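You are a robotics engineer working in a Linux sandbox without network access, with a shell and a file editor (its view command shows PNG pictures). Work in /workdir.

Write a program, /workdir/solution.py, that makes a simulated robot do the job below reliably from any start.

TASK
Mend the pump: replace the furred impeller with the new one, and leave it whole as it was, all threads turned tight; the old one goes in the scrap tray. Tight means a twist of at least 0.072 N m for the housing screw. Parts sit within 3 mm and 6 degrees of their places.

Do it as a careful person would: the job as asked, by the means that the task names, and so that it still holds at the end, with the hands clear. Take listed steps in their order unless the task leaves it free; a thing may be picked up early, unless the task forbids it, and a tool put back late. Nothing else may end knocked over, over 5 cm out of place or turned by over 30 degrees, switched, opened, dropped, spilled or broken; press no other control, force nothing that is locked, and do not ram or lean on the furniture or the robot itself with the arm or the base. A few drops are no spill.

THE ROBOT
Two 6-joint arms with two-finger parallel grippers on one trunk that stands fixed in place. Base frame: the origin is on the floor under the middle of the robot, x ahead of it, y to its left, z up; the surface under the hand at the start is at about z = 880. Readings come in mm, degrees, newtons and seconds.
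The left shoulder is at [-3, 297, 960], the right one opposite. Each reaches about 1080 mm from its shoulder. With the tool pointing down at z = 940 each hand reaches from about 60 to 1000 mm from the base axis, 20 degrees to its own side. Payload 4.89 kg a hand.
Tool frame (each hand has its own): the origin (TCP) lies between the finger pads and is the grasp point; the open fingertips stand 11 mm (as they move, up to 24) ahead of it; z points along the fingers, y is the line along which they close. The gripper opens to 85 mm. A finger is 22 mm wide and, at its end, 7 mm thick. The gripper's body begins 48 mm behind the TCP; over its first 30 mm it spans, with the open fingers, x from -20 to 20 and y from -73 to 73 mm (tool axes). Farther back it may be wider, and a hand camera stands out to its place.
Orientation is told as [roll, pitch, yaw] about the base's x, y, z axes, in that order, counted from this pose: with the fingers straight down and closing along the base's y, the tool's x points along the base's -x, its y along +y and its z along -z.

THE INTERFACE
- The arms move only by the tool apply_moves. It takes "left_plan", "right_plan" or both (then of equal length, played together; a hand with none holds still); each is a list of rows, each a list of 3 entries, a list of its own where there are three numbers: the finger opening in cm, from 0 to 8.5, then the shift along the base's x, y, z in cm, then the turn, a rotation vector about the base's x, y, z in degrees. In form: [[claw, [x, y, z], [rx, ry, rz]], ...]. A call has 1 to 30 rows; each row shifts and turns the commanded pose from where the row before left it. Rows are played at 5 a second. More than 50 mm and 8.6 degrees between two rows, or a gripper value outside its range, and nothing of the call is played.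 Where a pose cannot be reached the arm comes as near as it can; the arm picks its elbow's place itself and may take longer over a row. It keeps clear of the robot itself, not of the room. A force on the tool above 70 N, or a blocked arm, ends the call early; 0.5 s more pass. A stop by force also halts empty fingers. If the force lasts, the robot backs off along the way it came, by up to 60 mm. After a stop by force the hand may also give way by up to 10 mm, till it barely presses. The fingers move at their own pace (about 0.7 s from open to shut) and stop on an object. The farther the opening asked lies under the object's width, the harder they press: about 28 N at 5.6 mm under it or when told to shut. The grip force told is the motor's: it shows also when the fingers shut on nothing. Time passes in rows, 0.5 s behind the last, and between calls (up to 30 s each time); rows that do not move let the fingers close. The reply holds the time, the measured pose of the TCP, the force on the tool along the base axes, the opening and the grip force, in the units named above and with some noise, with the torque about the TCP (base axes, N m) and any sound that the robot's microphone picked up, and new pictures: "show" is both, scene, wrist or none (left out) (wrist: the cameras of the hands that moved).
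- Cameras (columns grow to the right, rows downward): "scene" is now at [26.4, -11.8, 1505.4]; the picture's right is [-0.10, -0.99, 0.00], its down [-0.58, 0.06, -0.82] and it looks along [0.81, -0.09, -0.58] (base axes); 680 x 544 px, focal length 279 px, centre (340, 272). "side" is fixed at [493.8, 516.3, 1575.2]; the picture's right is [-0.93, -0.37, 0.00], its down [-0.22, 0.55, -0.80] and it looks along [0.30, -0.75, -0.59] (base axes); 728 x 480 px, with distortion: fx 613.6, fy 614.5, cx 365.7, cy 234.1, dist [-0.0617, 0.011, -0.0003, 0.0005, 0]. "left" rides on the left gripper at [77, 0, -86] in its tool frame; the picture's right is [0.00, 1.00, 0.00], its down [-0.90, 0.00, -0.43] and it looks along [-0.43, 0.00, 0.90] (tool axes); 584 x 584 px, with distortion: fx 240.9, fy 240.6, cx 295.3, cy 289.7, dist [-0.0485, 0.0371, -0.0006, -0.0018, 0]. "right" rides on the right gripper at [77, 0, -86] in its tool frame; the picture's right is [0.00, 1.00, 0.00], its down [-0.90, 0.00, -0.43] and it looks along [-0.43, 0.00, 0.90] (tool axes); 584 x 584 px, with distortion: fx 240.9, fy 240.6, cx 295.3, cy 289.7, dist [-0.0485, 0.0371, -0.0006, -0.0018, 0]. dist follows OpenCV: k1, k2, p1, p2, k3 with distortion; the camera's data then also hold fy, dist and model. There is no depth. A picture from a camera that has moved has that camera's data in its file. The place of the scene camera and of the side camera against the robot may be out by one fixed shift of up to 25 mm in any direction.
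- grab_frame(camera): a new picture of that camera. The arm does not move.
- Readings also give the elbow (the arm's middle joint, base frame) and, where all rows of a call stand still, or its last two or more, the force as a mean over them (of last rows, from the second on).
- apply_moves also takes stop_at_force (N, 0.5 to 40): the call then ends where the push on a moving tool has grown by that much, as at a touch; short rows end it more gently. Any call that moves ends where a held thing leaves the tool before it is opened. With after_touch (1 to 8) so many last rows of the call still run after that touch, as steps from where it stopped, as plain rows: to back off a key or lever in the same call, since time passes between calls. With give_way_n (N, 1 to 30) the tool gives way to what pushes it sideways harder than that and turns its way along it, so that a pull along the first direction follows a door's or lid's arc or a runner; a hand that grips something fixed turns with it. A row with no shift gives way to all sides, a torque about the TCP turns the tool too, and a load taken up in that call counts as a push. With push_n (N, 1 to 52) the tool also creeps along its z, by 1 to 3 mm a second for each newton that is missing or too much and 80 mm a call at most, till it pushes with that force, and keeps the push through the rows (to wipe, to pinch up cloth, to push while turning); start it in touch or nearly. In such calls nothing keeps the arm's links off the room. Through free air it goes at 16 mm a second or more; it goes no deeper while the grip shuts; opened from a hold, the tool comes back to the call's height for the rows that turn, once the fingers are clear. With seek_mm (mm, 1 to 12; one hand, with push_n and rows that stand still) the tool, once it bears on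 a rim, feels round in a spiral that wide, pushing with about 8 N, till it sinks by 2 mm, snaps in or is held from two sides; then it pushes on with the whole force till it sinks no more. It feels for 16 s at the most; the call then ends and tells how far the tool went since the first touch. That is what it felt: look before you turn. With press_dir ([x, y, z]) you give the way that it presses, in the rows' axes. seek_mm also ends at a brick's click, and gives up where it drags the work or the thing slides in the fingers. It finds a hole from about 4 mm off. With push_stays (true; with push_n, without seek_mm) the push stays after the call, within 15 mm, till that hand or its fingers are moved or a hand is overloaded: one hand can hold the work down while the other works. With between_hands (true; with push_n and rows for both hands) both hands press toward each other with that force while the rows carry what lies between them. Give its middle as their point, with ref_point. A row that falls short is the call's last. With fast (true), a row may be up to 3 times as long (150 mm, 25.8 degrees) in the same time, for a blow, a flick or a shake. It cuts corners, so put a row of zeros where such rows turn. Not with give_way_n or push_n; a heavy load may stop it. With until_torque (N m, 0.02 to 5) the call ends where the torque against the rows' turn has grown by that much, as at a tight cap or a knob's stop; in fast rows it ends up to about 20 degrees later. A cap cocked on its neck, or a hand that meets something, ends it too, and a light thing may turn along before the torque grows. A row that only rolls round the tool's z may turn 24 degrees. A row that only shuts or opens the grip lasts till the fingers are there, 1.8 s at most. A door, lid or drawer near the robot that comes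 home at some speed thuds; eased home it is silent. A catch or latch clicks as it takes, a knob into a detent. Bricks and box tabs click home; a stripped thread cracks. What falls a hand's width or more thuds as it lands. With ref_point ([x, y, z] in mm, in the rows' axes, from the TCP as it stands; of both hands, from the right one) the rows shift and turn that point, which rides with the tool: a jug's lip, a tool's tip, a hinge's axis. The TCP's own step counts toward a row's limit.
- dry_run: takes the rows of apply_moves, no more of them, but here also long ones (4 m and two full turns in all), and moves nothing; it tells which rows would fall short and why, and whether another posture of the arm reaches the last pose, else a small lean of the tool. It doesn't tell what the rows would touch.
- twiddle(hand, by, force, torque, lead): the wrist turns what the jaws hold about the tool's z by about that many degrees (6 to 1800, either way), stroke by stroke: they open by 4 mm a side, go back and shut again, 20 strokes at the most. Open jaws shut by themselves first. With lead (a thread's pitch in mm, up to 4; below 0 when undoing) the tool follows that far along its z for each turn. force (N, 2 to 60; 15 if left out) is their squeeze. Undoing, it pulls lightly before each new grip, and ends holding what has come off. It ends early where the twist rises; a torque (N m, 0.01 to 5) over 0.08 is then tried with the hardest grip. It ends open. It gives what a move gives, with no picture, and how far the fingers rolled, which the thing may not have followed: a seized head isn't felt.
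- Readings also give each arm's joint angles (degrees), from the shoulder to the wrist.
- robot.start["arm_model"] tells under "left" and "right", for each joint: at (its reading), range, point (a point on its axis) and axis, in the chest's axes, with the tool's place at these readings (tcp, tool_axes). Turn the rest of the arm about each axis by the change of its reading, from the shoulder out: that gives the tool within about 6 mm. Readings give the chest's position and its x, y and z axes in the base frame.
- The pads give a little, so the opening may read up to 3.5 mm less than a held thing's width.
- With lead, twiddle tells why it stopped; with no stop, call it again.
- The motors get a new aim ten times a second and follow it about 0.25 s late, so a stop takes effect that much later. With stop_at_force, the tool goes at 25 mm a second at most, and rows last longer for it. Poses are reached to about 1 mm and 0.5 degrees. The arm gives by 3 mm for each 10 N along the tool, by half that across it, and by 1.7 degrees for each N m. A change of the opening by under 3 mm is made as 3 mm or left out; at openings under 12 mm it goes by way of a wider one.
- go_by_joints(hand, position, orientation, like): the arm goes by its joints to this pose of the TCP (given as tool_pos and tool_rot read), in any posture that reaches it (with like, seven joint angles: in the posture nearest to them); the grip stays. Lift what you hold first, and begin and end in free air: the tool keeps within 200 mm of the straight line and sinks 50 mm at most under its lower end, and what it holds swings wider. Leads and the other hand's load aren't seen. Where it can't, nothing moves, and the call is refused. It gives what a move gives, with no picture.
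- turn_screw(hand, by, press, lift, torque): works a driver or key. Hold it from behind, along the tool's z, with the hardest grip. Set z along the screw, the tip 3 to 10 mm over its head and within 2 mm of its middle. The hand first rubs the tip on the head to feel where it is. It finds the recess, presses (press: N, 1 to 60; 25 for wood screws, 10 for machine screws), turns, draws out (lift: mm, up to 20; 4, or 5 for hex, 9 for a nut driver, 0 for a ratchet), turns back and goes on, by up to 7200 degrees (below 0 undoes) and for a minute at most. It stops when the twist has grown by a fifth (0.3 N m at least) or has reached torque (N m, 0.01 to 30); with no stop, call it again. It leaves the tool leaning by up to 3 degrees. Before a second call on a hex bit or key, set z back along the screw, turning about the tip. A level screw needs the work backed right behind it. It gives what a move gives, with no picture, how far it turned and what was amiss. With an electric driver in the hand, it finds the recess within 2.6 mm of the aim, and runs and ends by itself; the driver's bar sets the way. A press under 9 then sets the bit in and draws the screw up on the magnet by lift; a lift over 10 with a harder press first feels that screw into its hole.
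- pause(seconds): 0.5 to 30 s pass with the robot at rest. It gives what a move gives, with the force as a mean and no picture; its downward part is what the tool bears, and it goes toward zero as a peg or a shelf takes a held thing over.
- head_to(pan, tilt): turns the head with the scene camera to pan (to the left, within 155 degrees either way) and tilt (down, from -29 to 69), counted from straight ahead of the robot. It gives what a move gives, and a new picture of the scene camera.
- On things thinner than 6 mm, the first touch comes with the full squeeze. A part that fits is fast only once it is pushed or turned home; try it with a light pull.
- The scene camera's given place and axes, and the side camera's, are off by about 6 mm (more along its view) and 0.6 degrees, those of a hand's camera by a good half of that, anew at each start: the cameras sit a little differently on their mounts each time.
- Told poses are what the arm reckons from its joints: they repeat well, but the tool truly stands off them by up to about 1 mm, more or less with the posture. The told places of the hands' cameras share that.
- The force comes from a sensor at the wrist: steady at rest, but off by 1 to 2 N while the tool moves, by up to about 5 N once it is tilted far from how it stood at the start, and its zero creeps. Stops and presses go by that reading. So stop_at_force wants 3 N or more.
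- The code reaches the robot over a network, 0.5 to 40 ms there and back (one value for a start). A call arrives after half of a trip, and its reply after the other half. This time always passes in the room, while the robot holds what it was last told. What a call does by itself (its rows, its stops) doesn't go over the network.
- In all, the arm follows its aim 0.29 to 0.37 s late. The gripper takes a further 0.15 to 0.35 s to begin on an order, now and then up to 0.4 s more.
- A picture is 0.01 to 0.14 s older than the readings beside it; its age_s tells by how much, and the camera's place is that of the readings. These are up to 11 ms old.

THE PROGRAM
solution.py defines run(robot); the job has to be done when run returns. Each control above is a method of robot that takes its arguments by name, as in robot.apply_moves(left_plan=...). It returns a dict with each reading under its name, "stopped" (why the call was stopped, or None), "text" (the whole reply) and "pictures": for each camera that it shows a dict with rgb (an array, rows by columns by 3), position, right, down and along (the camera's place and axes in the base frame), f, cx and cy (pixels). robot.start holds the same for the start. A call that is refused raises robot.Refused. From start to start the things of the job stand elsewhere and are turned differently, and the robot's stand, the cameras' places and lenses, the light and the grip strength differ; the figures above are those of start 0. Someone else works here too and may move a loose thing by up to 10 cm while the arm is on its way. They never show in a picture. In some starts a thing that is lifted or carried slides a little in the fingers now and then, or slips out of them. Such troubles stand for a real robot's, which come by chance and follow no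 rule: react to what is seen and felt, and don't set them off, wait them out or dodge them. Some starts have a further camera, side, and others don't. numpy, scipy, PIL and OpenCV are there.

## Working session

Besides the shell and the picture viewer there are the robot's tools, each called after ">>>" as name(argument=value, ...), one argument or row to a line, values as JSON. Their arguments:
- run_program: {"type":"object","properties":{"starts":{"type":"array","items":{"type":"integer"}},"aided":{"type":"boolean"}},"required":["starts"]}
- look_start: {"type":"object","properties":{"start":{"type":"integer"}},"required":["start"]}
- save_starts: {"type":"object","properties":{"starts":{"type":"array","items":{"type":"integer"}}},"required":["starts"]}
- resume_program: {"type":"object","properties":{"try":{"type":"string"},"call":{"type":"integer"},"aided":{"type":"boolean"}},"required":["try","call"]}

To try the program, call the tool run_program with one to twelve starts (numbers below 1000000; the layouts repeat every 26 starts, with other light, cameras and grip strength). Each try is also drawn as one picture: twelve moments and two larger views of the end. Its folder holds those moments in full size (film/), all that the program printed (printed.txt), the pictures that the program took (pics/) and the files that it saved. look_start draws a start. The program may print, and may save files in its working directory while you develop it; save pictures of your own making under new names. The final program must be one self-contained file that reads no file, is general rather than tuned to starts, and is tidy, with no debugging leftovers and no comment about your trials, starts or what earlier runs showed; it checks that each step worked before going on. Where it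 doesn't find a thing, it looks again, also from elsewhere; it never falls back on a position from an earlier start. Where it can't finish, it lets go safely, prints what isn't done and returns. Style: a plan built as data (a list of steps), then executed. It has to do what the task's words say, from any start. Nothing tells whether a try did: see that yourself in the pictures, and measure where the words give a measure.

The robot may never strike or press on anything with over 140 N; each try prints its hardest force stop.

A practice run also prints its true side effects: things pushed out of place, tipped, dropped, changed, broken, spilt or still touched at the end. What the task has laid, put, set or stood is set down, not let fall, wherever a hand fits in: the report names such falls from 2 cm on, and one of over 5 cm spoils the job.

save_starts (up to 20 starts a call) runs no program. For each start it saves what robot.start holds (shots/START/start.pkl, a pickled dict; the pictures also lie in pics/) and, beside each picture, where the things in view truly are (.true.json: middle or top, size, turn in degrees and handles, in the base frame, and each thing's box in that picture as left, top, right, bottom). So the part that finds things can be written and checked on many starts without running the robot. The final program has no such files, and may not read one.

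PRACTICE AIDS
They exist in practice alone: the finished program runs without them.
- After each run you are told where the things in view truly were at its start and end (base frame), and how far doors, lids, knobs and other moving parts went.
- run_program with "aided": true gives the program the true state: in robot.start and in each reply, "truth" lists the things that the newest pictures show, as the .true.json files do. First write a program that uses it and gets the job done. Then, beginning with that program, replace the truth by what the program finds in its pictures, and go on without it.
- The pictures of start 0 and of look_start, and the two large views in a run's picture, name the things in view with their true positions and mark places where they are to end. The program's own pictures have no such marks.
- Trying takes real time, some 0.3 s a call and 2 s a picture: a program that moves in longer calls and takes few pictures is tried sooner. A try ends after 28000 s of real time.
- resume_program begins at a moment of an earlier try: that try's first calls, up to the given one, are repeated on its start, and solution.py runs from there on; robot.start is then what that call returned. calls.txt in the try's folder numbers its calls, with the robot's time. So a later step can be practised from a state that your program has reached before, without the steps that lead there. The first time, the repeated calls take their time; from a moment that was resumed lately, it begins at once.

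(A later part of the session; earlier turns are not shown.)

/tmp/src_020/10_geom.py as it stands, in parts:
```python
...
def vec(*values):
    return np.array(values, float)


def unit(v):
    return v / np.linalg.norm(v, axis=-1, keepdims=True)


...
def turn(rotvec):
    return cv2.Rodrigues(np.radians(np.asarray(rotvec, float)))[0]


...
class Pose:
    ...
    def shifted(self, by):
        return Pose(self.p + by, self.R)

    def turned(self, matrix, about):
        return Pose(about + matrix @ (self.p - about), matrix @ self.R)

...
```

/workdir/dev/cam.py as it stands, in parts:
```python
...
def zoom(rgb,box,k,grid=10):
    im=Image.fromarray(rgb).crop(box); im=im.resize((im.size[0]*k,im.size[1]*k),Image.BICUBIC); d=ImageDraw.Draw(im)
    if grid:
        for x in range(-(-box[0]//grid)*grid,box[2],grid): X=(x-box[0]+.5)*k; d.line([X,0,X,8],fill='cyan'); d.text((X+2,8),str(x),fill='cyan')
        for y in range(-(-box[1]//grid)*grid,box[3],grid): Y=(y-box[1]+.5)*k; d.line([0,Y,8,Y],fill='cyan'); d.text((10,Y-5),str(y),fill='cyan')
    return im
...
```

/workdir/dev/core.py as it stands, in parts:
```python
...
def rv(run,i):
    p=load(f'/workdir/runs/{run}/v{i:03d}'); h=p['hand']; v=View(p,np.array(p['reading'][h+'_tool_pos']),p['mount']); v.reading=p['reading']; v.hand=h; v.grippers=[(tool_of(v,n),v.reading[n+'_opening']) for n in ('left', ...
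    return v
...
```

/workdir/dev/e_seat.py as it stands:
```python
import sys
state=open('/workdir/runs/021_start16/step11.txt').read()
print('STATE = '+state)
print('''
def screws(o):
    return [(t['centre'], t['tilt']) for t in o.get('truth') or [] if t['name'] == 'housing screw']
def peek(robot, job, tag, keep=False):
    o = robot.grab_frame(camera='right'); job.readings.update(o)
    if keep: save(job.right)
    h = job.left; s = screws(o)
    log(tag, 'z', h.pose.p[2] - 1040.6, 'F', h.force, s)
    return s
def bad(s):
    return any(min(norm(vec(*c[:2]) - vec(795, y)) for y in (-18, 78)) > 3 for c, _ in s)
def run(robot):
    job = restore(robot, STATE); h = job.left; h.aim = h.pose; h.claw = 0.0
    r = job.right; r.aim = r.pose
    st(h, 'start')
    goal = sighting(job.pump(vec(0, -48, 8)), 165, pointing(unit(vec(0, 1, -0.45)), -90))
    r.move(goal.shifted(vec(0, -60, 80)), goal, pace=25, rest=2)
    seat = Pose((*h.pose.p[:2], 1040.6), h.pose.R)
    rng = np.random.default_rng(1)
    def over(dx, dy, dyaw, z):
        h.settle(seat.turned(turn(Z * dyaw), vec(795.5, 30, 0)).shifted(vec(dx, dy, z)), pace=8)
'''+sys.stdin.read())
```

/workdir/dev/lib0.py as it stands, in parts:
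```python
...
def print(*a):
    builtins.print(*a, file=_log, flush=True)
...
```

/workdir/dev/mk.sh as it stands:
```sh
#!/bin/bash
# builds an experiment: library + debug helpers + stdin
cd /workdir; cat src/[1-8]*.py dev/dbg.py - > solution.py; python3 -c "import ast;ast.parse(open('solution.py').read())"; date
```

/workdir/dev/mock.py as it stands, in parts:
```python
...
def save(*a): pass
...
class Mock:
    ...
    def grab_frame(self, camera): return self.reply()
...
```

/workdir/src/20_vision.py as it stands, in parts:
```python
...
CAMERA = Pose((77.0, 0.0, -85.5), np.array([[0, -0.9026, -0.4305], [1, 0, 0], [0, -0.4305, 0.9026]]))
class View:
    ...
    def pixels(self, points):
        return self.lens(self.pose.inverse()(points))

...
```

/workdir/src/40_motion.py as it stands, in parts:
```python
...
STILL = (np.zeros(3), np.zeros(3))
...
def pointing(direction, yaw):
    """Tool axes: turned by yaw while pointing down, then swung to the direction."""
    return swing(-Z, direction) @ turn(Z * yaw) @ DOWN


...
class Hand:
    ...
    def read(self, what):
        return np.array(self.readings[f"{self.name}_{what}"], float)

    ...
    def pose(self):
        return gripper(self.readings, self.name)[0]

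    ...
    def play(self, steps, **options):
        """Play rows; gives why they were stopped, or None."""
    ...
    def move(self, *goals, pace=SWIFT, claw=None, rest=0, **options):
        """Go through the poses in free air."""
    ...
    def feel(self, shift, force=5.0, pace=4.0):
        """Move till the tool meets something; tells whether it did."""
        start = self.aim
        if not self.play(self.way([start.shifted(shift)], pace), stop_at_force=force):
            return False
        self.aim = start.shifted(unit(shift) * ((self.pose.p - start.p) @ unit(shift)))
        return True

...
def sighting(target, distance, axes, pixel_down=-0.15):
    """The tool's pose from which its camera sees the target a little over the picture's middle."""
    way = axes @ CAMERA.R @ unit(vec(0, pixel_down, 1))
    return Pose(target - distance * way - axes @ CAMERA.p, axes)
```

View /tmp/a.png

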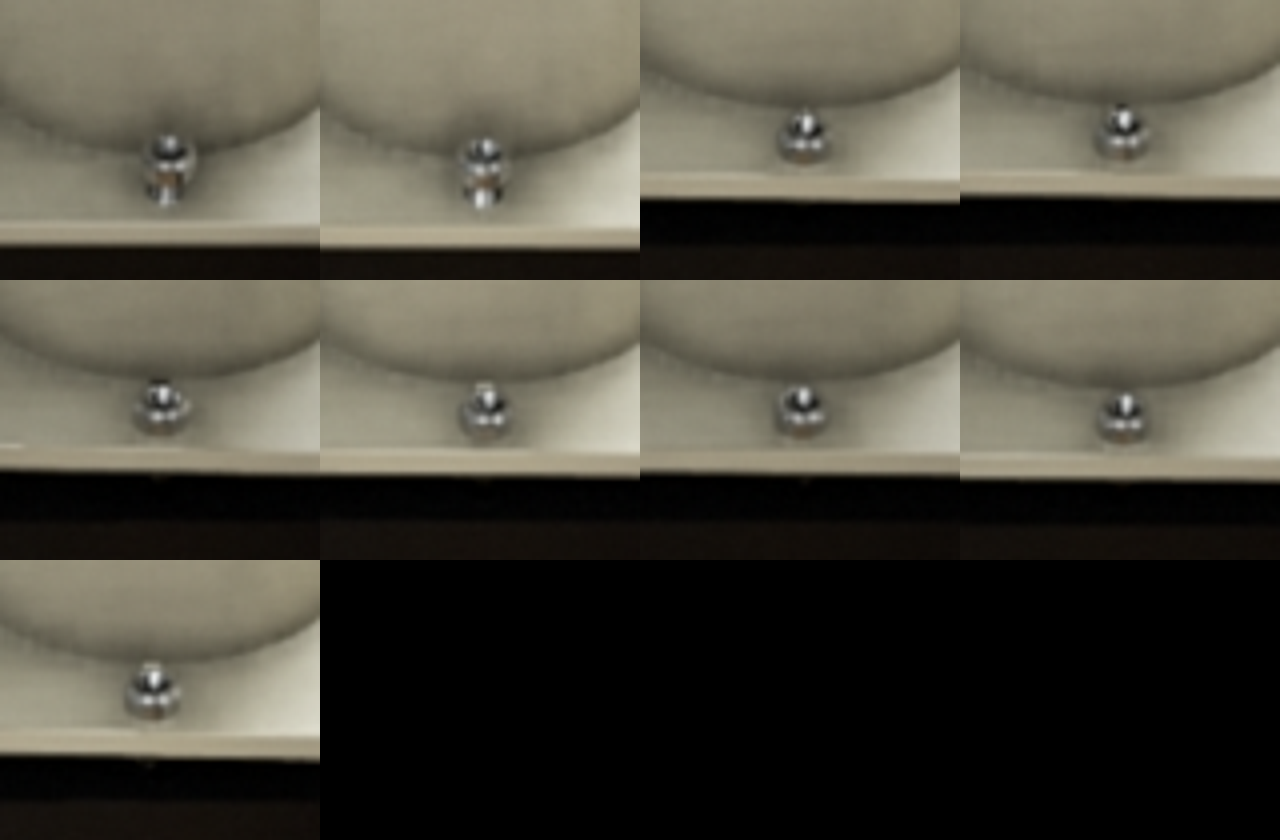

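```bash
cd /workdir && python3 dev/e_seat.py <<'EOF' | dev/mk.sh
    over(0, 0, 0, 20)
    peek(robot, job, 'up  ')
    h.feel(-Z * 26, 4, 2.5)
    peek(robot, job, 'first')
    for k in range(45):
        d = rng.uniform(-1.1, 1.1, 3) * vec(1, 1, 0.7)
        h.move(h.aim.shifted(Z * (1040.6 + 9.3 - h.aim.p[2])), pace=5, rest=1)
        h.aim = h.pose
        h.move(seat.turned(turn(Z * d[2]), vec(795.5, 30, 0)).shifted(vec(d[0], d[1], 9.3)), pace=5, rest=2)
        f = h.force
        h.feel(-Z * 15, 4, 2.5)
        if bad(peek(robot, job, 'down %d %s %s' % (k, d.round(1), f), True)): break
EOF
```

```text
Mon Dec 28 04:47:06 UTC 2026
```

>>> resume_program(
  try="021_start16",
  call=255,
  aided=true,
)

```text
start 16: the program ran to its end; ended at 589 s after 12 calls; force stops 0; side effects: drainpump housing is still touched; picture: runs/024_start16/film.png
truly, at the start (base frame, mm): new impeller middle [712.0, -97.0, 901.0], turned 9.0 degrees; pump housing middle [786.0, 30.0, 998.0], turned -90.0 degrees; housing screw middle [795.0, -18.0, 957.0], turned -90.0 degrees; drainpump scrap top [793.0, 168.0, 894.0], turned -96.0 degrees; cross screwdriver middle [855.0, -145.0, 905.0], turned -90.0 degrees; pump motor middle [795.0, 30.0, 934.0], turned -90.0 degrees
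truly, at the end (base frame, mm): strainer middle [795.0, 31.0, 981.0], turned -91.0 degrees; pump housing middle [786.0, 31.0, 998.0], turned -91.0 degrees; housing screw middle [794.0, 77.0, 963.0], turned 156.0 degrees; housing screw middle [790.0, -14.0, 964.0], turned 57.0 degrees; furred impeller middle [793.0, 167.0, 907.0], turned -67.0 degrees; drainpump scrap top [793.0, 168.0, 894.0], turned -96.0 degrees; cross screwdriver middle [851.0, -146.0, 905.0], turned -91.0 degrees; pump motor middle [795.0, 30.0, 934.0], turned -90.0 degrees; drain pump job board middle [805.0, 30.0, 893.0], turned -90.0 degrees; scrap tray middle [793.0, 168.0, 904.0], turned -96.0 degrees; washed stamp middle [950.0, -310.0, 915.0], turned -90.0 degrees; drain pump leaflet middle [1068.0, 147.0, 1013.0], turned -88.0 degrees; ticket printer power switch middle [1104.0, -250.0, 944.0], turned to -0.0 degrees (shut 0.0, open 24.0); ticket printer print key middle [1145.0, -248.0, 992.0], slid to -0.0 (shut 0.0, open 3.0); ticket printer middle [1200.0, -210.0, 935.0], turned -90.0 degrees
truly, parts that move: ticket printer power switch turns from 0 (shut) to 24 (open) degrees: -0 at the start, -0 to -0 on the way, -0 at the end; ticket printer print key slides from 0 (shut) to 3 (open) mm: -0 at the start, -0 to -0 on the way, -0 at the end
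```

```bash
cd /workdir; grep -v -E "pic|STOP" runs/024_start16/log.txt | cut -c1-200
```

```text
start t 572.5 left [793.9, 31.1, 1102.6] [-0.3, -4.9, -27.9] F [-0.1, -0.3, -0.3] T [0.08, 0.02, 0.03] op 31.7 21.2 J 27.6 -9.6 
up   z 19.9 F [-0.4  0.1 -0.4] [([796.0, 78.0, 977.0], 0), ([795.0, -19.0, 977.0], 0)]
first z -0.1 F [-0.7 -0.1  1.3] [([795.0, 77.0, 962.0], 0), ([795.0, -19.0, 962.0], 0)]
down 0 [ 0.   1.  -0.5] [-0.1 -0.6 -0.6] z 0.3 F [0.2 0.4 1.6] [([794.0, 77.0, 963.0], 36), ([790.0, -14.0, 964.0], 82)]
```

```bash
cd /workdir/dev && python3 - <<'EOF'
from core import *
v=rv('024_start16',1); c=v.pixels(vec(795,30-48,962)[None])[0].astype(int)
a=np.array(zoom(v.rgb,(c[0]-50,c[1]-45,c[0]+50,c[1]+35),6,0))
b=cv2.resize(v.rgb,(480,480))
Image.fromarray(np.hstack([a,b])).save('/tmp/a.png')
EOF
cat /workdir/runs/024_start16/calls.txt | tail -13; grep STOP /workdir/runs/024_start16/log.txt
```

```text
255 571.5 s apply_moves
256 572.5 s pause
257 577.1 s apply_moves
258 579.3 s apply_moves
259 580.5 s apply_moves
260 581.7 s apply_moves
261 581.8 s grab_frame
262 584.4 s apply_moves
263 584.4 s grab_frame
264 585.6 s apply_moves
265 586.9 s apply_moves
266 588.5 s apply_moves
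267 588.5 s grab_frame
   STOP left 584.4 stopped in row 11 (left hand): the force on the tool changed by as much as was asked; the commanded pose now lies on the row's line, as far along as t
   STOP left 588.5 stopped in row 6 (left hand): the force on the tool changed by as much as was asked; the commanded pose now lies on the row's line, as far along as th
```

View /tmp/a.png

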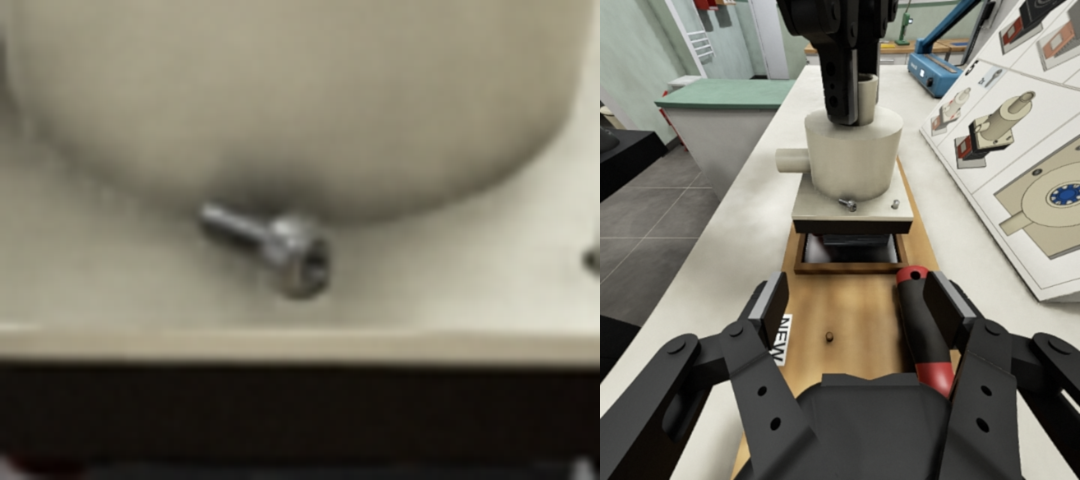

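```bash
cd /workdir && sed -i 's/165, pointing(unit(vec(0, 1, -0.45)), -90))/135, pointing(unit(vec(0, 1, -0.62)), 90))/; s/r.move(goal.shifted(vec(0, -60, 80)), goal, pace=25, rest=2)/r.move(goal.shifted(vec(0, -120, 80)), goal.shifted(vec(0, -60, 0)), goal, pace=25, rest=2)/' dev/e_seat.py && python3 dev/e_seat.py <<'EOF' | dev/mk.sh
    over(0, 0, 0, 20)
    h.feel(-Z * 26, 4, 2.5)
    peek(robot, job, 'first', True)
    d = vec(0, 1, -0.5)
    h.move(h.aim.shifted(Z * (1040.6 + 9.3 - h.aim.p[2])), pace=5, rest=1)
    h.aim = h.pose
    h.move(seat.turned(turn(Z * d[2]), vec(795.5, 30, 0)).shifted(vec(d[0], d[1], 9.3)), pace=5, rest=2)
    for k in range(11):
        peek(robot, job, 'step %d' % k, True)
        h.play([(-Z * 1.0, np.zeros(3))] + [STILL] * 2)
EOF
cat > dev/seatpics.py <<'EOF'
import sys
from core import *
run=sys.argv[1]; ims=[]
n=len(glob.glob(f'/workdir/runs/{run}/v*.pkl'))
for i in (eval(sys.argv[2]) if len(sys.argv)>2 else range(1,n+1)):
    v=rv(run,i); c=v.pixels(vec(795,30-48,962)[None])[0].astype(int)
    ims.append(np.array(zoom(v.rgb,(c[0]-25,c[1]-32,c[0]+25,c[1]+22),6,0)))
while len(ims)%4: ims.append(ims[-1]*0)
Image.fromarray(np.vstack([np.hstack(ims[i:i+4]) for i in range(0,len(ims),4)])).save('/tmp/a.png')
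EOF
cd dev; python3 - <<'EOF'
from core import *
goal = sighting(vec(795,30,955)+vec(0, -48, 8), 135, pointing(unit(vec(0, 1, -0.62)), 90))
print(goal.p,goal(CAMERA.p), goal(vec(0,50,23)),goal(vec(-37,50,-49)),goal(vec(0,0,-49)), goal(vec(-37,50,-250)))
EOF
```

```text
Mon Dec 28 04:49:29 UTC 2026
[ 795.          -35.26278739 1017.94437418] [ 795.         -148.50382203  997.55520861] [ 745.          -15.71502548 1005.8247618 ] [ 745.          -57.41125154 1075.21081755] [ 795.          -76.90801928 1043.76441796] [ 745.         -228.24169257 1181.12569099]
```

>>> resume_program(
  try="021_start16",
  call=255,
  aided=true,
)

```text
start 16: the program ran to its end; ended at 600 s after 31 calls; force stops 0; side effects: drainpump housing is still touched; picture: runs/025_start16/film.png
truly, at the start (base frame, mm): new impeller middle [712.0, -97.0, 901.0], turned 9.0 degrees; pump housing middle [786.0, 30.0, 998.0], turned -90.0 degrees; housing screw middle [795.0, -18.0, 957.0], turned -90.0 degrees; drainpump scrap top [793.0, 168.0, 894.0], turned -96.0 degrees; cross screwdriver middle [855.0, -145.0, 905.0], turned -90.0 degrees; pump motor middle [795.0, 30.0, 934.0], turned -90.0 degrees
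truly, at the end (base frame, mm): strainer middle [796.0, 30.0, 981.0], turned -90.0 degrees; pump housing middle [787.0, 33.0, 1006.0], turned -91.0 degrees; housing screw middle [800.0, 82.0, 966.0], turned 44.0 degrees; housing screw middle [799.0, -16.0, 966.0], turned 139.0 degrees; furred impeller middle [793.0, 167.0, 907.0], turned -67.0 degrees; drainpump scrap top [793.0, 168.0, 894.0], turned -96.0 degrees; pump motor middle [796.0, 29.0, 934.0], turned -90.0 degrees; drain pump job board middle [805.0, 30.0, 893.0], turned -90.0 degrees; cross screwdriver middle [851.0, -146.0, 905.0], turned -91.0 degrees; scrap tray middle [793.0, 168.0, 904.0], turned -96.0 degrees; drain pump leaflet middle [1068.0, 147.0, 1013.0], turned -88.0 degrees; washed stamp middle [950.0, -310.0, 915.0], turned -90.0 degrees; ticket printer power switch middle [1104.0, -250.0, 944.0], turned to -0.0 degrees (shut 0.0, open 24.0); ticket printer print key middle [1145.0, -248.0, 992.0], slid to -0.0 (shut 0.0, open 3.0); ticket printer middle [1200.0, -210.0, 935.0], turned -90.0 degrees
truly, parts that move: ticket printer power switch turns from 0 (shut) to 24 (open) degrees: -0 at the start, -0 to -0 on the way, -0 at the end; ticket printer print key slides from 0 (shut) to 3 (open) mm: -0 at the start, -0 to -0 on the way, -0 at the end
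```

```bash
cd /workdir; grep -v -E "pic|STOP" runs/025_start16/log.txt | cut -c1-200; cd dev; python3 seatpics.py 025_start16
```

```text
start t 572.5 left [793.9, 31.1, 1102.6] [-0.3, -4.9, -27.9] F [-0.1, -0.3, -0.3] T [0.08, 0.02, 0.03] op 31.7 21.2 J 27.6 -9.6 
first z 10.5 F [-0.5 -0.8  0.6] [([798.0, 82.0, 968.0], 2), ([797.0, -16.0, 968.0], 2)]
step 0 z 10.4 F [-2.5 -0.7  5.2] [([799.0, 82.0, 968.0], 2), ([797.0, -16.0, 968.0], 2)]
step 1 z 10.3 F [-2.3 -2.   6.2] [([799.0, 82.0, 968.0], 2), ([798.0, -16.0, 968.0], 2)]
step 2 z 10.1 F [-2.2 -0.2  7.3] [([799.0, 82.0, 968.0], 2), ([798.0, -16.0, 968.0], 2)]
step 3 z 10.2 F [-3.3  0.1  8.3] [([799.0, 82.0, 968.0], 2), ([798.0, -16.0, 968.0], 2)]
step 4 z 10.2 F [-4.1  0.2  9.8] [([799.0, 82.0, 968.0], 2), ([798.0, -16.0, 968.0], 2)]
step 5 z 10.1 F [-4.6  0.4 11.2] [([799.0, 82.0, 968.0], 2), ([798.0, -16.0, 968.0], 2)]
step 6 z 9.9 F [-5.   0.5 12.7] [([800.0, 82.0, 967.0], 3), ([798.0, -16.0, 967.0], 3)]
step 7 z 9.5 F [-5.6  0.8 14.3] [([800.0, 82.0, 967.0], 3), ([799.0, -16.0, 967.0], 3)]
step 8 z 8.8 F [-6.1  0.5 15.5] [([800.0, 82.0, 967.0], 4), ([799.0, -16.0, 967.0], 4)]
step 9 z 8.6 F [-6.8 -1.2 16.6] [([800.0, 82.0, 967.0], 5), ([799.0, -16.0, 966.0], 5)]
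step 10 z 7.9 F [-7.6  0.6 18. ] [([800.0, 82.0, 966.0], 5), ([799.0, -16.0, 966.0], 5)]
```

View /tmp/a.png

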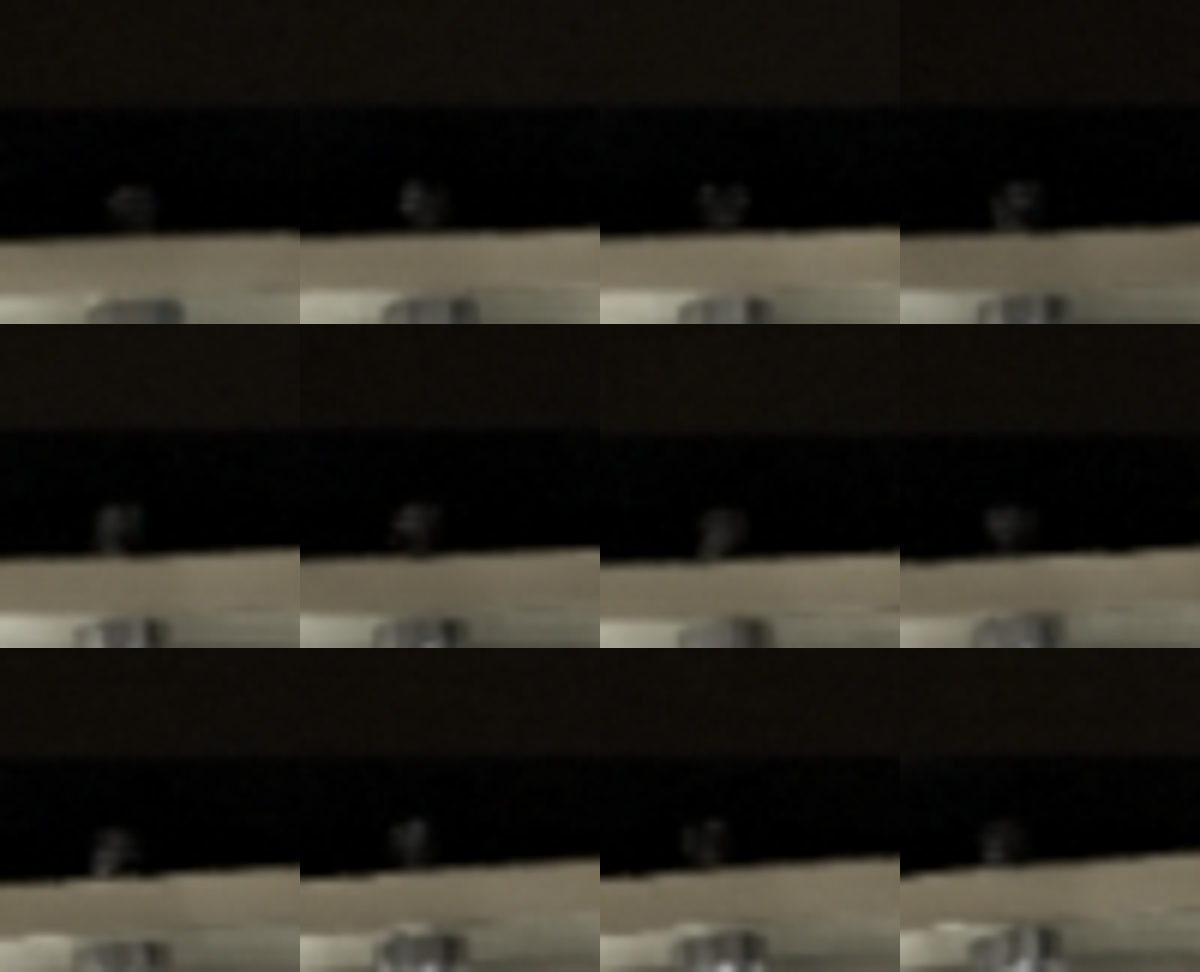

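```bash
cd /workdir && python3 - <<'EOF'
s=open('dev/e_seat.py').read()
s=s.replace("r.move(goal.shifted(vec(0, -120, 80)), goal.shifted(vec(0, -60, 0)), goal, pace=25, rest=2)","r.move(goal.shifted(vec(0, -120, 80)), goal.shifted(vec(0, -70, 0)), pace=25, rest=2)").replace('135, pointing','150, pointing')
open('dev/e_seat.py','w').write(s)
s=open('dev/seatpics.py').read()
s=s.replace("ims.append(np.array(zoom(v.rgb,(c[0]-25,c[1]-32,c[0]+25,c[1]+22),6,0)))","ims.append((255*(np.array(zoom(v.rgb,(c[0]-25,c[1]-22,c[0]+25,c[1]+28),6,0))[::-1,::-1]/255)**0.55).astype(np.uint8))")
open('dev/seatpics.py','w').write(s)
EOF
python3 dev/e_seat.py <<'EOF' | dev/mk.sh
    over(0, 0, 0, 20)
    h.feel(-Z * 26, 4, 2.5)
    r.move(goal, pace=15, rest=2)
    peek(robot, job, 'first', True)
    if h.pose.p[2] > 1042: return
    d = vec(0, 1, -0.5)
    h.move(h.aim.shifted(Z * (1040.6 + 9.3 - h.aim.p[2])), pace=5, rest=1)
    h.aim = h.pose
    h.move(seat.turned(turn(Z * d[2]), vec(795.5, 30, 0)).shifted(vec(d[0], d[1], 9.3)), pace=5, rest=2)
    for k in range(11):
        peek(robot, job, 'step %d' % k, True)
        h.play([(-Z * 1.0, np.zeros(3))] + [STILL] * 2)
EOF
```

```text
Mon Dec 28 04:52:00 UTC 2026
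```

>>> resume_program(
  try="021_start16",
  call=255,
  aided=true,
)

```text
start 16: the program ran to its end; ended at 603 s after 32 calls; force stops 0; side effects: drainpump housing is still touched; picture: runs/026_start16/film.png
truly, at the start (base frame, mm): new impeller middle [712.0, -97.0, 901.0], turned 9.0 degrees; pump housing middle [786.0, 30.0, 998.0], turned -90.0 degrees; housing screw middle [795.0, -18.0, 957.0], turned -90.0 degrees; drainpump scrap top [793.0, 168.0, 894.0], turned -96.0 degrees; cross screwdriver middle [855.0, -145.0, 905.0], turned -90.0 degrees; pump motor middle [795.0, 30.0, 934.0], turned -90.0 degrees
truly, at the end (base frame, mm): strainer middle [795.0, 29.0, 981.0], turned -91.0 degrees; pump housing middle [786.0, 31.0, 998.0], turned -90.0 degrees; housing screw middle [795.0, 78.0, 962.0], turned 0.0 degrees; housing screw middle [795.0, -18.0, 962.0], turned 142.0 degrees; furred impeller middle [793.0, 167.0, 907.0], turned -67.0 degrees; drainpump scrap top [793.0, 168.0, 894.0], turned -96.0 degrees; pump motor middle [795.0, 30.0, 934.0], turned -90.0 degrees; drain pump job board middle [805.0, 30.0, 893.0], turned -90.0 degrees; cross screwdriver middle [851.0, -146.0, 905.0], turned -91.0 degrees; scrap tray middle [793.0, 168.0, 904.0], turned -96.0 degrees; drain pump leaflet middle [1068.0, 147.0, 1013.0], turned -88.0 degrees; washed stamp middle [950.0, -310.0, 915.0], turned -90.0 degrees; ticket printer power switch middle [1104.0, -250.0, 944.0], turned to -0.0 degrees (shut 0.0, open 24.0); ticket printer print key middle [1145.0, -248.0, 992.0], slid to -0.0 (shut 0.0, open 3.0); ticket printer middle [1200.0, -210.0, 935.0], turned -90.0 degrees
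truly, parts that move: ticket printer power switch turns from 0 (shut) to 24 (open) degrees: -0 at the start, -0 to -0 on the way, -0 at the end; ticket printer print key slides from 0 (shut) to 3 (open) mm: -0 at the start, -0 to -0 on the way, -0 at the end
```

```bash
cd /workdir; grep -v -E "pic|STOP" runs/026_start16/log.txt | cut -c1-200; cd dev; python3 seatpics.py 026_start16
```

```text
start t 572.5 left [793.9, 31.1, 1102.6] [-0.3, -4.9, -27.9] F [-0.1, -0.3, -0.3] T [0.08, 0.02, 0.03] op 31.7 21.2 J 27.6 -9.6 
first z 1.1 F [ 0.5 -0.4  0.4] [([795.0, 78.0, 962.0], 0), ([795.0, -18.0, 962.0], 0)]
step 0 z 9.1 F [ 0.  -0.2 -0.3] [([796.0, 78.0, 966.0], 0), ([794.0, -18.0, 966.0], 0)]
step 1 z 9.1 F [-0.1 -0.2 -0.2] [([796.0, 78.0, 966.0], 0), ([794.0, -18.0, 966.0], 0)]
step 2 z 7.8 F [ 0.1 -0.3 -0.4] [([796.0, 78.0, 964.0], 0), ([794.0, -18.0, 965.0], 0)]
step 3 z 6.7 F [ 0.   0.6 -0.2] [([795.0, 78.0, 963.0], 0), ([795.0, -18.0, 963.0], 0)]
step 4 z 5.3 F [ 0.   0.4 -0.4] [([795.0, 78.0, 962.0], 0), ([795.0, -18.0, 962.0], 0)]
step 5 z 5.1 F [0.1 0.3 0. ] [([795.0, 78.0, 962.0], 0), ([795.0, -18.0, 962.0], 0)]
step 6 z 3.6 F [-0.7  0.3 -0.4] [([795.0, 78.0, 962.0], 0), ([795.0, -18.0, 962.0], 0)]
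step 7 z 2.5 F [-0.9  0.2 -0.6] [([795.0, 78.0, 962.0], 0), ([795.0, -18.0, 962.0], 0)]
step 8 z 2.2 F [-0.6  0.4 -0.5] [([795.0, 78.0, 962.0], 0), ([795.0, -18.0, 962.0], 0)]
step 9 z 0.9 F [0.2 0.6 0.7] [([795.0, 78.0, 962.0], 0), ([795.0, -18.0, 962.0], 0)]
step 10 z 0.7 F [ 0.5 -0.3  3.4] [([795.0, 78.0, 962.0], 0), ([795.0, -18.0, 962.0], 0)]
```

View /tmp/a.png

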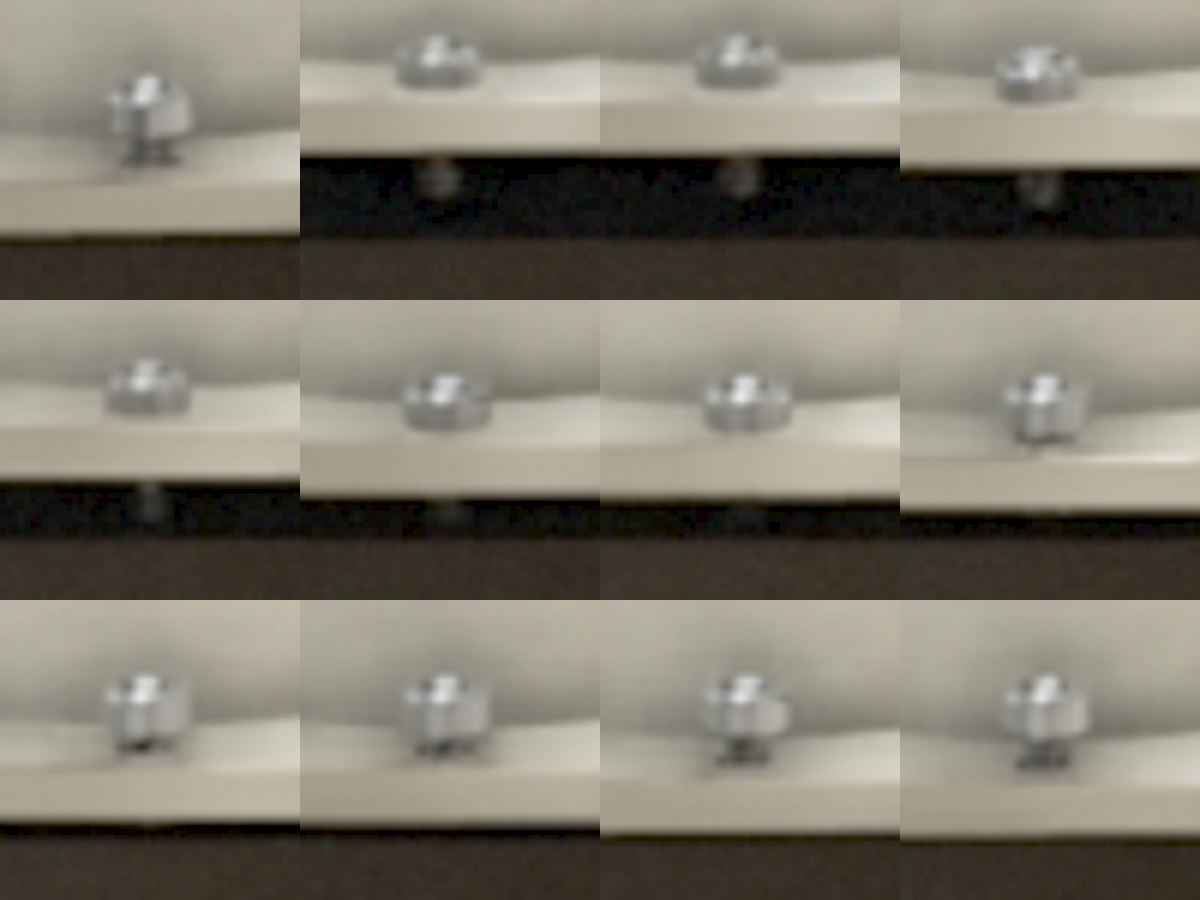

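```bash
cd /workdir && cat > dev/e_loop.txt <<'EOF'
    over(0, 0, 0, 20)
    h.feel(-Z * 26, 4, 1.0)
    r.move(goal, pace=15, rest=2)
    peek(robot, job, 'first', True)
    if h.pose.p[2] > 1042.5: return
    rng = np.random.default_rng(SEED)
    for k in range(TRIALS):
        d = rng.uniform(-1.3, 1.3, 3) * vec(1, 1, 0.7)
        h.move(h.aim.shifted(Z * (1040.6 + 8.8 - h.aim.p[2])), pace=3, rest=1)
        h.aim = h.pose
        h.move(seat.turned(turn(Z * d[2]), vec(795.5, 30, 0)).shifted(vec(d[0], d[1], 8.8)), pace=5, rest=2)
        f = h.force
        s0 = screws(robot.grab_frame(camera='right'))
        h.feel(-Z * 14, 4, PACE)
        s = peek(robot, job, 'down %d %s %s %s' % (k, d.round(1), f, [c for c, _ in s0]), False)
        if bad(s) or any(t > 6 for _, t in s):
            peek(robot, job, 'bad', True); break
EOF
(echo "    SEED, TRIALS, PACE = 2, 40, 1.0"; cat dev/e_loop.txt) | python3 dev/e_seat.py | dev/mk.sh
```

```text
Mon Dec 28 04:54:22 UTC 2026
```

>>> resume_program(
  try="021_start16",
  call=255,
  aided=true,
)

```text
start 16: the program ran to its end; ended at 641 s after 62 calls; force stops 0; side effects: drainpump housing is still touched; picture: runs/027_start16/film.png
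truly, at the start (base frame, mm): new impeller middle [712.0, -97.0, 901.0], turned 9.0 degrees; pump housing middle [786.0, 30.0, 998.0], turned -90.0 degrees; housing screw middle [795.0, -18.0, 957.0], turned -90.0 degrees; drainpump scrap top [793.0, 168.0, 894.0], turned -96.0 degrees; cross screwdriver middle [855.0, -145.0, 905.0], turned -90.0 degrees; pump motor middle [795.0, 30.0, 934.0], turned -90.0 degrees
truly, at the end (base frame, mm): strainer middle [795.0, 29.0, 981.0], turned -94.0 degrees; pump housing middle [788.0, 29.0, 1003.0], turned -91.0 degrees; housing screw middle [801.0, 81.0, 964.0], turned 40.0 degrees; housing screw middle [795.0, -18.0, 962.0], turned -176.0 degrees; furred impeller middle [793.0, 168.0, 907.0], turned -67.0 degrees; drainpump scrap top [793.0, 168.0, 894.0], turned -96.0 degrees; pump motor middle [795.0, 30.0, 934.0], turned -91.0 degrees; drain pump job board middle [805.0, 30.0, 893.0], turned -90.0 degrees; cross screwdriver middle [852.0, -146.0, 905.0], turned -90.0 degrees; scrap tray middle [793.0, 168.0, 904.0], turned -96.0 degrees; drain pump leaflet middle [1068.0, 147.0, 1013.0], turned -88.0 degrees; washed stamp middle [950.0, -310.0, 915.0], turned -90.0 degrees; ticket printer power switch middle [1104.0, -250.0, 944.0], turned to -0.0 degrees (shut 0.0, open 24.0); ticket printer print key middle [1145.0, -248.0, 992.0], slid to -0.0 (shut 0.0, open 3.0); ticket printer middle [1200.0, -210.0, 935.0], turned -90.0 degrees
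truly, parts that move: ticket printer power switch turns from 0 (shut) to 24 (open) degrees: -0 at the start, -0 to -0 on the way, -0 at the end; ticket printer print key slides from 0 (shut) to 3 (open) mm: -0 at the start, -0 to -0 on the way, -0 at the end
```

```bash
cd /workdir; grep -v -E "pic|STOP" runs/027_start16/log.txt | sed 's/\.0\b//g' | cut -c1-200
```

```text
start t 572.5 left [793.9, 31.1, 1102.6] [-0.3, -4.9, -27.9] F [-0.1, -0.3, -0.3] T [0.08, 0.02, 0.03] op 31.7 21.2 J 27.6 -9.6 
first z 1.2 F [ 2.6 -1.   0.9] [([795, 78, 962], 0), ([795, -18, 962], 0)]
down 0 [-0.6 -0.5  0.6] [1.4 0.9 0.2] [[795, 77, 964], [796, -19, 966]] z 4.5 F [-0.6  0.8 -0.2] [([795, 78, 962], 0), ([795, -18, 962], 0)]
down 1 [-1.1  0.3  0.4] [-0.6  0.1 -0.5] [[795, 78, 965], [794, -18, 967]] z 2.7 F [ 0.9 -0.4  1. ] [([795, 78, 962], 0), ([795, -18, 962], 0)]
down 2 [-0.8 -1.2 -0.4] [-0.6  2.1  0. ] [[795, 77, 965], [795, -18, 965]] z 2.3 F [0.  0.4 1.5] [([795, 78, 962], 0), ([795, -18, 962], 0)]
down 3 [ 0.4  0.2 -0.6] [-0.9  1.  -1.4] [[795, 78, 965], [795, -18, 966]] z 2.4 F [1.1 0.3 0.7] [([795, 78, 962], 0), ([795, -18, 962], 0)]
down 4 [-0.2  0.4 -0.1] [ 0.  -0.2 -0.8] [[795, 78, 965], [796, -18, 966]] z 1.6 F [ 0.1 -1.   0. ] [([795, 78, 962], 0), ([795, -18, 962], 0)]
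down 5 [0.3 1.2 0.3] [ 0.9 -1.1 -0.5] [[795, 78, 965], [794, -18, 966]] z 1.4 F [ 0.9 -1.   0.3] [([795, 78, 962], 0), ([795, -18, 962], 0)]
down 6 [-0.3 -0.8 -0.3] [-0.9  2.5  0.6] [[795, 77, 965], [795, -19, 966]] z 1.3 F [ 0.9  1.1 -1.3] [([795, 78, 962], 0), ([795, -18, 962], 0)]
down 7 [0.  1.  0.5] [-0.4  0.   0.5] [[794, 79, 965], [795, -18, 965]] z 1.8 F [ 0.4 -1.   0.5] [([795, 78, 962], 0), ([795, -18, 962], 0)]
down 8 [-0.5  1.1 -0.1] [ 0.8 -1.3 -0.6] [[795, 78, 965], [795, -18, 967]] z 2.6 F [ 1.1 -0.9  0.6] [([795, 78, 962], 0), ([795, -18, 962], 0)]
down 9 [ 0.5 -1.  -0.7] [-0.8  3.3  0. ] [[795, 77, 965], [795, -19, 965]] z 5.2 F [-0.2  0.6 -1.6] [([795, 78, 962], 0), ([795, -18, 962], 0)]
down 10 [-0.8  1.   0.3] [ 0.1 -1.8  0. ] [[794, 78, 965], [795, -18, 966]] z 6.3 F [ 0.2 -0.1  1.6] [([801, 81, 964], 8), ([795, -18, 962], 0)]
bad z 6.3 F [ 0.2 -0.1  1.6] [([801, 81, 964], 9), ([795, -18, 962], 0)]
```

```bash
cd /workdir && python3 dev/e_seat.py <<'EOF' | dev/mk.sh
    over(0, 0, 0, 20)
    h.feel(-Z * 26, 4, 1.0)
    r.move(goal, pace=15, rest=2)
    peek(robot, job, 'first', True)
    if h.pose.p[2] > 1042.5: return
    for d in (vec(0, 1.3, 0), vec(0, -1.3, 0), vec(1.3, 0, 0), vec(-1.3, 0, 0)):
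        h.move(seat.shifted(-d + Z * 1.5), pace=5, rest=2)
        h.move(seat.shifted(-d + Z * 8.8), pace=3, rest=2)
        peek(robot, job, 'lifted', True)
        h.move(seat.shifted(d + Z * 8.8), pace=3, rest=2)
        for k in range(11):
            s = peek(robot, job, 'step %d %s' % (k, h.pose.p[:2] - seat.p[:2]), True)
            if bad(s): return
            h.play([(-Z * 0.35, np.zeros(3))] * 2 + [STILL] * 3)
EOF
```

```text
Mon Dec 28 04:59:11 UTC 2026
```

>>> resume_program(
  try="021_start16",
  call=255,
  aided=true,
)

```text
start 16: the program ran to its end; ended at 600 s after 21 calls; force stops 0; side effects: drainpump housing is still touched; picture: runs/028_start16/film.png
truly, at the start (base frame, mm): new impeller middle [712.0, -97.0, 901.0], turned 9.0 degrees; pump housing middle [786.0, 30.0, 998.0], turned -90.0 degrees; housing screw middle [795.0, -18.0, 957.0], turned -90.0 degrees; drainpump scrap top [793.0, 168.0, 894.0], turned -96.0 degrees; cross screwdriver middle [855.0, -145.0, 905.0], turned -90.0 degrees; pump motor middle [795.0, 30.0, 934.0], turned -90.0 degrees
truly, at the end (base frame, mm): strainer middle [796.0, 29.0, 981.0], turned -91.0 degrees; pump housing middle [787.0, 30.0, 1004.0], turned -90.0 degrees; housing screw middle [795.0, 77.0, 963.0], turned 51.0 degrees; housing screw middle [796.0, -13.0, 964.0], turned 147.0 degrees; furred impeller middle [793.0, 167.0, 907.0], turned -67.0 degrees; drainpump scrap top [793.0, 168.0, 894.0], turned -96.0 degrees; pump motor middle [795.0, 29.0, 934.0], turned -90.0 degrees; drain pump job board middle [805.0, 30.0, 893.0], turned -90.0 degrees; cross screwdriver middle [851.0, -146.0, 905.0], turned -91.0 degrees; scrap tray middle [793.0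, 168.0, 904.0], turned -96.0 degrees; drain pump leaflet middle [1068.0, 147.0, 1013.0], turned -88.0 degrees; washed stamp middle [950.0, -310.0, 915.0], turned -90.0 degrees; ticket printer power switch middle [1104.0, -250.0, 944.0], turned to -0.0 degrees (shut 0.0, open 24.0); ticket printer print key middle [1145.0, -248.0, 992.0], slid to -0.0 (shut 0.0, open 3.0); ticket printer middle [1200.0, -210.0, 935.0], turned -90.0 degrees
truly, parts that move: ticket printer power switch turns from 0 (shut) to 24 (open) degrees: -0 at the start, -0 to -0 on the way, -0 at the end; ticket printer print key slides from 0 (shut) to 3 (open) mm: -0 at the start, -0 to -0 on the way, -0 at the end
```

```bash
cd /workdir; grep -v -E "pic|STOP" runs/028_start16/log.txt | sed 's/\.0\b//g' | cut -c1-200
```

```text
start t 572.5 left [793.9, 31.1, 1102.6] [-0.3, -4.9, -27.9] F [-0.1, -0.3, -0.3] T [0.08, 0.02, 0.03] op 31.7 21.2 J 27.6 -9.6 
first z -0.2 F [-0.7  0.1  0.8] [([796, 78, 962], 0), ([795, -18, 962], 0)]
lifted z 9.1 F [ 1.   0.5 -0.8] [([795, 77, 967], 1), ([795, -19, 966], 1)]
step 0 [0.2 0.7] z 9.1 F [-0.7 -2.8 -0.2] [([796, 78, 966], 1), ([795, -18, 966], 1)]
step 1 [0.1 1. ] z 9 F [-0.9 -2.4  0.1] [([796, 78, 966], 1), ([795, -18, 966], 1)]
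step 2 [0.1 1. ] z 7.8 F [ 0.3 -0.1 -0.9] [([796, 78, 964], 0), ([795, -18, 965], 0)]
step 3 [0.1 1. ] z 7.8 F [ 0.3  0.1 -0.8] [([796, 78, 964], 0), ([795, -18, 965], 0)]
step 4 [0.3 0.8] z 6.3 F [ 0.  -0.4 -0.4] [([795, 77, 963], 0), ([796, -13, 964], 8)]
```

```bash
cd /workdir/dev; python3 seatpics.py 028_start16; cat ../runs/028_start16/calls.txt | tail -4; grep -i -h -E "sound|click|crack" ../runs/02[2-8]_start16/* 2>/dev/null | head; ls ../runs/028_start16
```

```text
273 598.2 s apply_moves
274 598.2 s grab_frame
275 599.8 s apply_moves
276 599.8 s grab_frame
calls.txt
film
film.png
log.txt
pics
printed.txt
solution.py
v001.pkl
v002.pkl
v003.pkl
v004.pkl
v005.pkl
v006.pkl
v007.pkl
```

View /tmp/a.png

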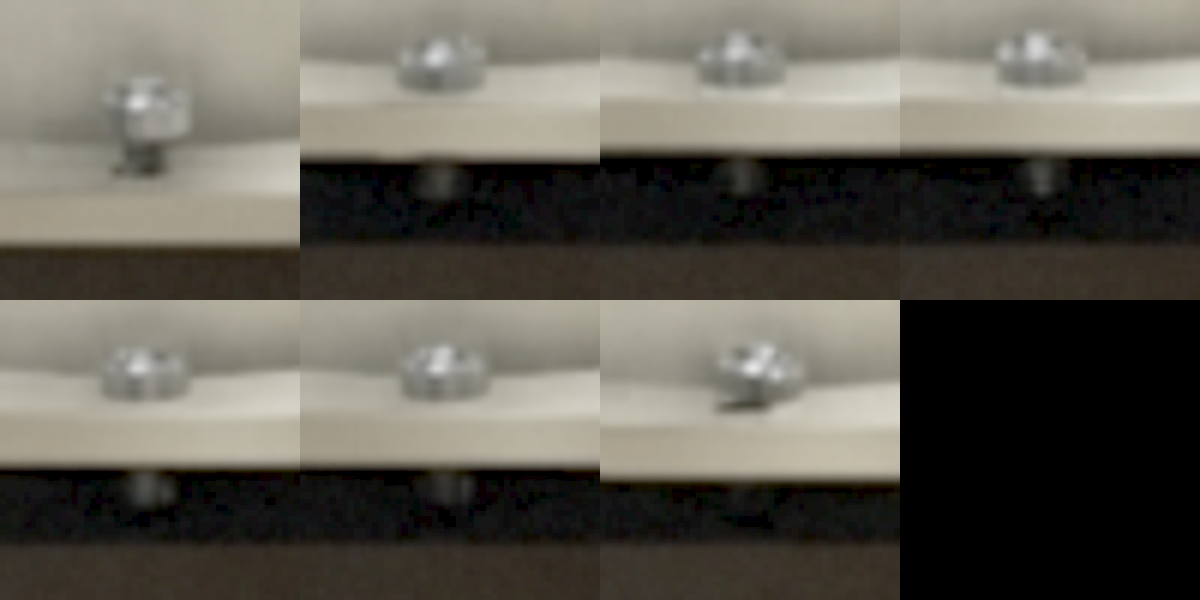

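```bash
cd /workdir && python3 dev/e_seat.py <<'EOF' | dev/mk.sh
    over(0, 0, 0, 20)
    h.feel(-Z * 26, 4, 1.0)
    r.move(goal, pace=15, rest=2)
    peek(robot, job, 'first', True)
    if h.pose.p[2] > 1042.5: return
    for dx in (0, 0.8, 1.6, 2.4, 0, -0.8, -1.6, -2.4, 0):
        h.move(seat.shifted(vec(dx, 0, 2.5)), pace=3, rest=3)
        peek(robot, job, 'dx %.1f %s' % (dx, h.pose.p[:2] - seat.p[:2]), True)
    h.move(seat.shifted(Z * 8.8), pace=3, rest=2)
    peek(robot, job, 'lifted', True)
    r.move(goal.shifted(vec(0, -70, 0)), pace=15)
    h.move(seat.shifted(Z * 75), pace=8)
    table = seat.shifted(vec(-138, 0, -76))
    h.move(table.shifted(Z * 151), table.shifted(Z * 20), pace=20)
    goal = goal.shifted(vec(-138, 0, -76 + 35)).turned(turn(X * -14), vec(657, -18, 890))
    r.move(goal.shifted(vec(0, -70, 60)), goal.shifted(vec(0, -20, 0)), pace=15, rest=2)
    peek(robot, job, 'over table', True)
    for dx in (0, 1, 2, 3, 5, 4, 3, 2, 0):
        h.move(table.shifted(vec(dx, 0, 3)), pace=3, rest=3)
        peek(robot, job, 'table dx %.1f %s' % (dx, h.pose.p[:2] - table.p[:2]), True)
EOF
cd dev; python3 - <<'EOF'
from core import *
goal = sighting(vec(795,30,955)+vec(0, -48, 8), 150, pointing(unit(vec(0, 1, -0.62)), 90))
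goal = goal.shifted(vec(-138, 0, -76 + 35)).turned(turn(X * -14), vec(657, -18, 890)).shifted(vec(0,-20,0))
print(goal.p,goal(CAMERA.p), goal(vec(0,50,23)),goal(vec(-37,50,-49)),goal(vec(0,0,-49)), goal(vec(-37,50,-250)))
EOF
```

```text
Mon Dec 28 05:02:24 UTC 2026
[657.         -46.85710981 985.77139019] [ 657.         -161.66698735  993.38335573] [607.         -30.82199958 969.28275048] [ 607.          -54.49366339 1046.69497388] [ 657.          -81.01886641 1020.89936176] [ 607.         -194.62658328 1190.79134705]
```

>>> resume_program(
  try="021_start16",
  call=255,
  aided=true,
)

```text
start 16: the program ran to its end; ended at 585 s after 6 calls; force stops 0; side effects: drainpump housing is still touched; picture: runs/029_start16/film.png
truly, at the start (base frame, mm): new impeller middle [712.0, -97.0, 901.0], turned 9.0 degrees; pump housing middle [786.0, 30.0, 998.0], turned -90.0 degrees; housing screw middle [795.0, -18.0, 957.0], turned -90.0 degrees; drainpump scrap top [793.0, 168.0, 894.0], turned -96.0 degrees; cross screwdriver middle [855.0, -145.0, 905.0], turned -90.0 degrees; pump motor middle [795.0, 30.0, 934.0], turned -90.0 degrees
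truly, at the end (base frame, mm): strainer middle [796.0, 29.0, 981.0], turned -90.0 degrees; pump housing middle [787.0, 29.0, 1003.0], turned -90.0 degrees; housing screw middle [795.0, 77.0, 962.0], turned 46.0 degrees; housing screw middle [795.0, -19.0, 962.0], turned 130.0 degrees; furred impeller middle [793.0, 167.0, 907.0], turned -67.0 degrees; drainpump scrap top [793.0, 168.0, 894.0], turned -96.0 degrees; pump motor middle [795.0, 29.0, 934.0], turned -90.0 degrees; drain pump job board middle [805.0, 30.0, 893.0], turned -90.0 degrees; cross screwdriver middle [851.0, -146.0, 905.0], turned -91.0 degrees; scrap tray middle [793.0, 168.0, 904.0], turned -96.0 degrees; drain pump leaflet middle [1068.0, 147.0, 1013.0], turned -88.0 degrees; washed stamp middle [950.0, -310.0, 915.0], turned -90.0 degrees; ticket printer power switch middle [1104.0, -250.0, 944.0], turned to -0.0 degrees (shut 0.0, open 24.0); ticket printer print key middle [1145.0, -248.0, 992.0], slid to -0.0 (shut 0.0, open 3.0); ticket printer middle [1200.0, -210.0, 935.0], turned -90.0 degrees
truly, parts that move: ticket printer power switch turns from 0 (shut) to 24 (open) degrees: -0 at the start, -0 to -0 on the way, -0 at the end; ticket printer print key slides from 0 (shut) to 3 (open) mm: -0 at the start, -0 to -0 on the way, -0 at the end
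```

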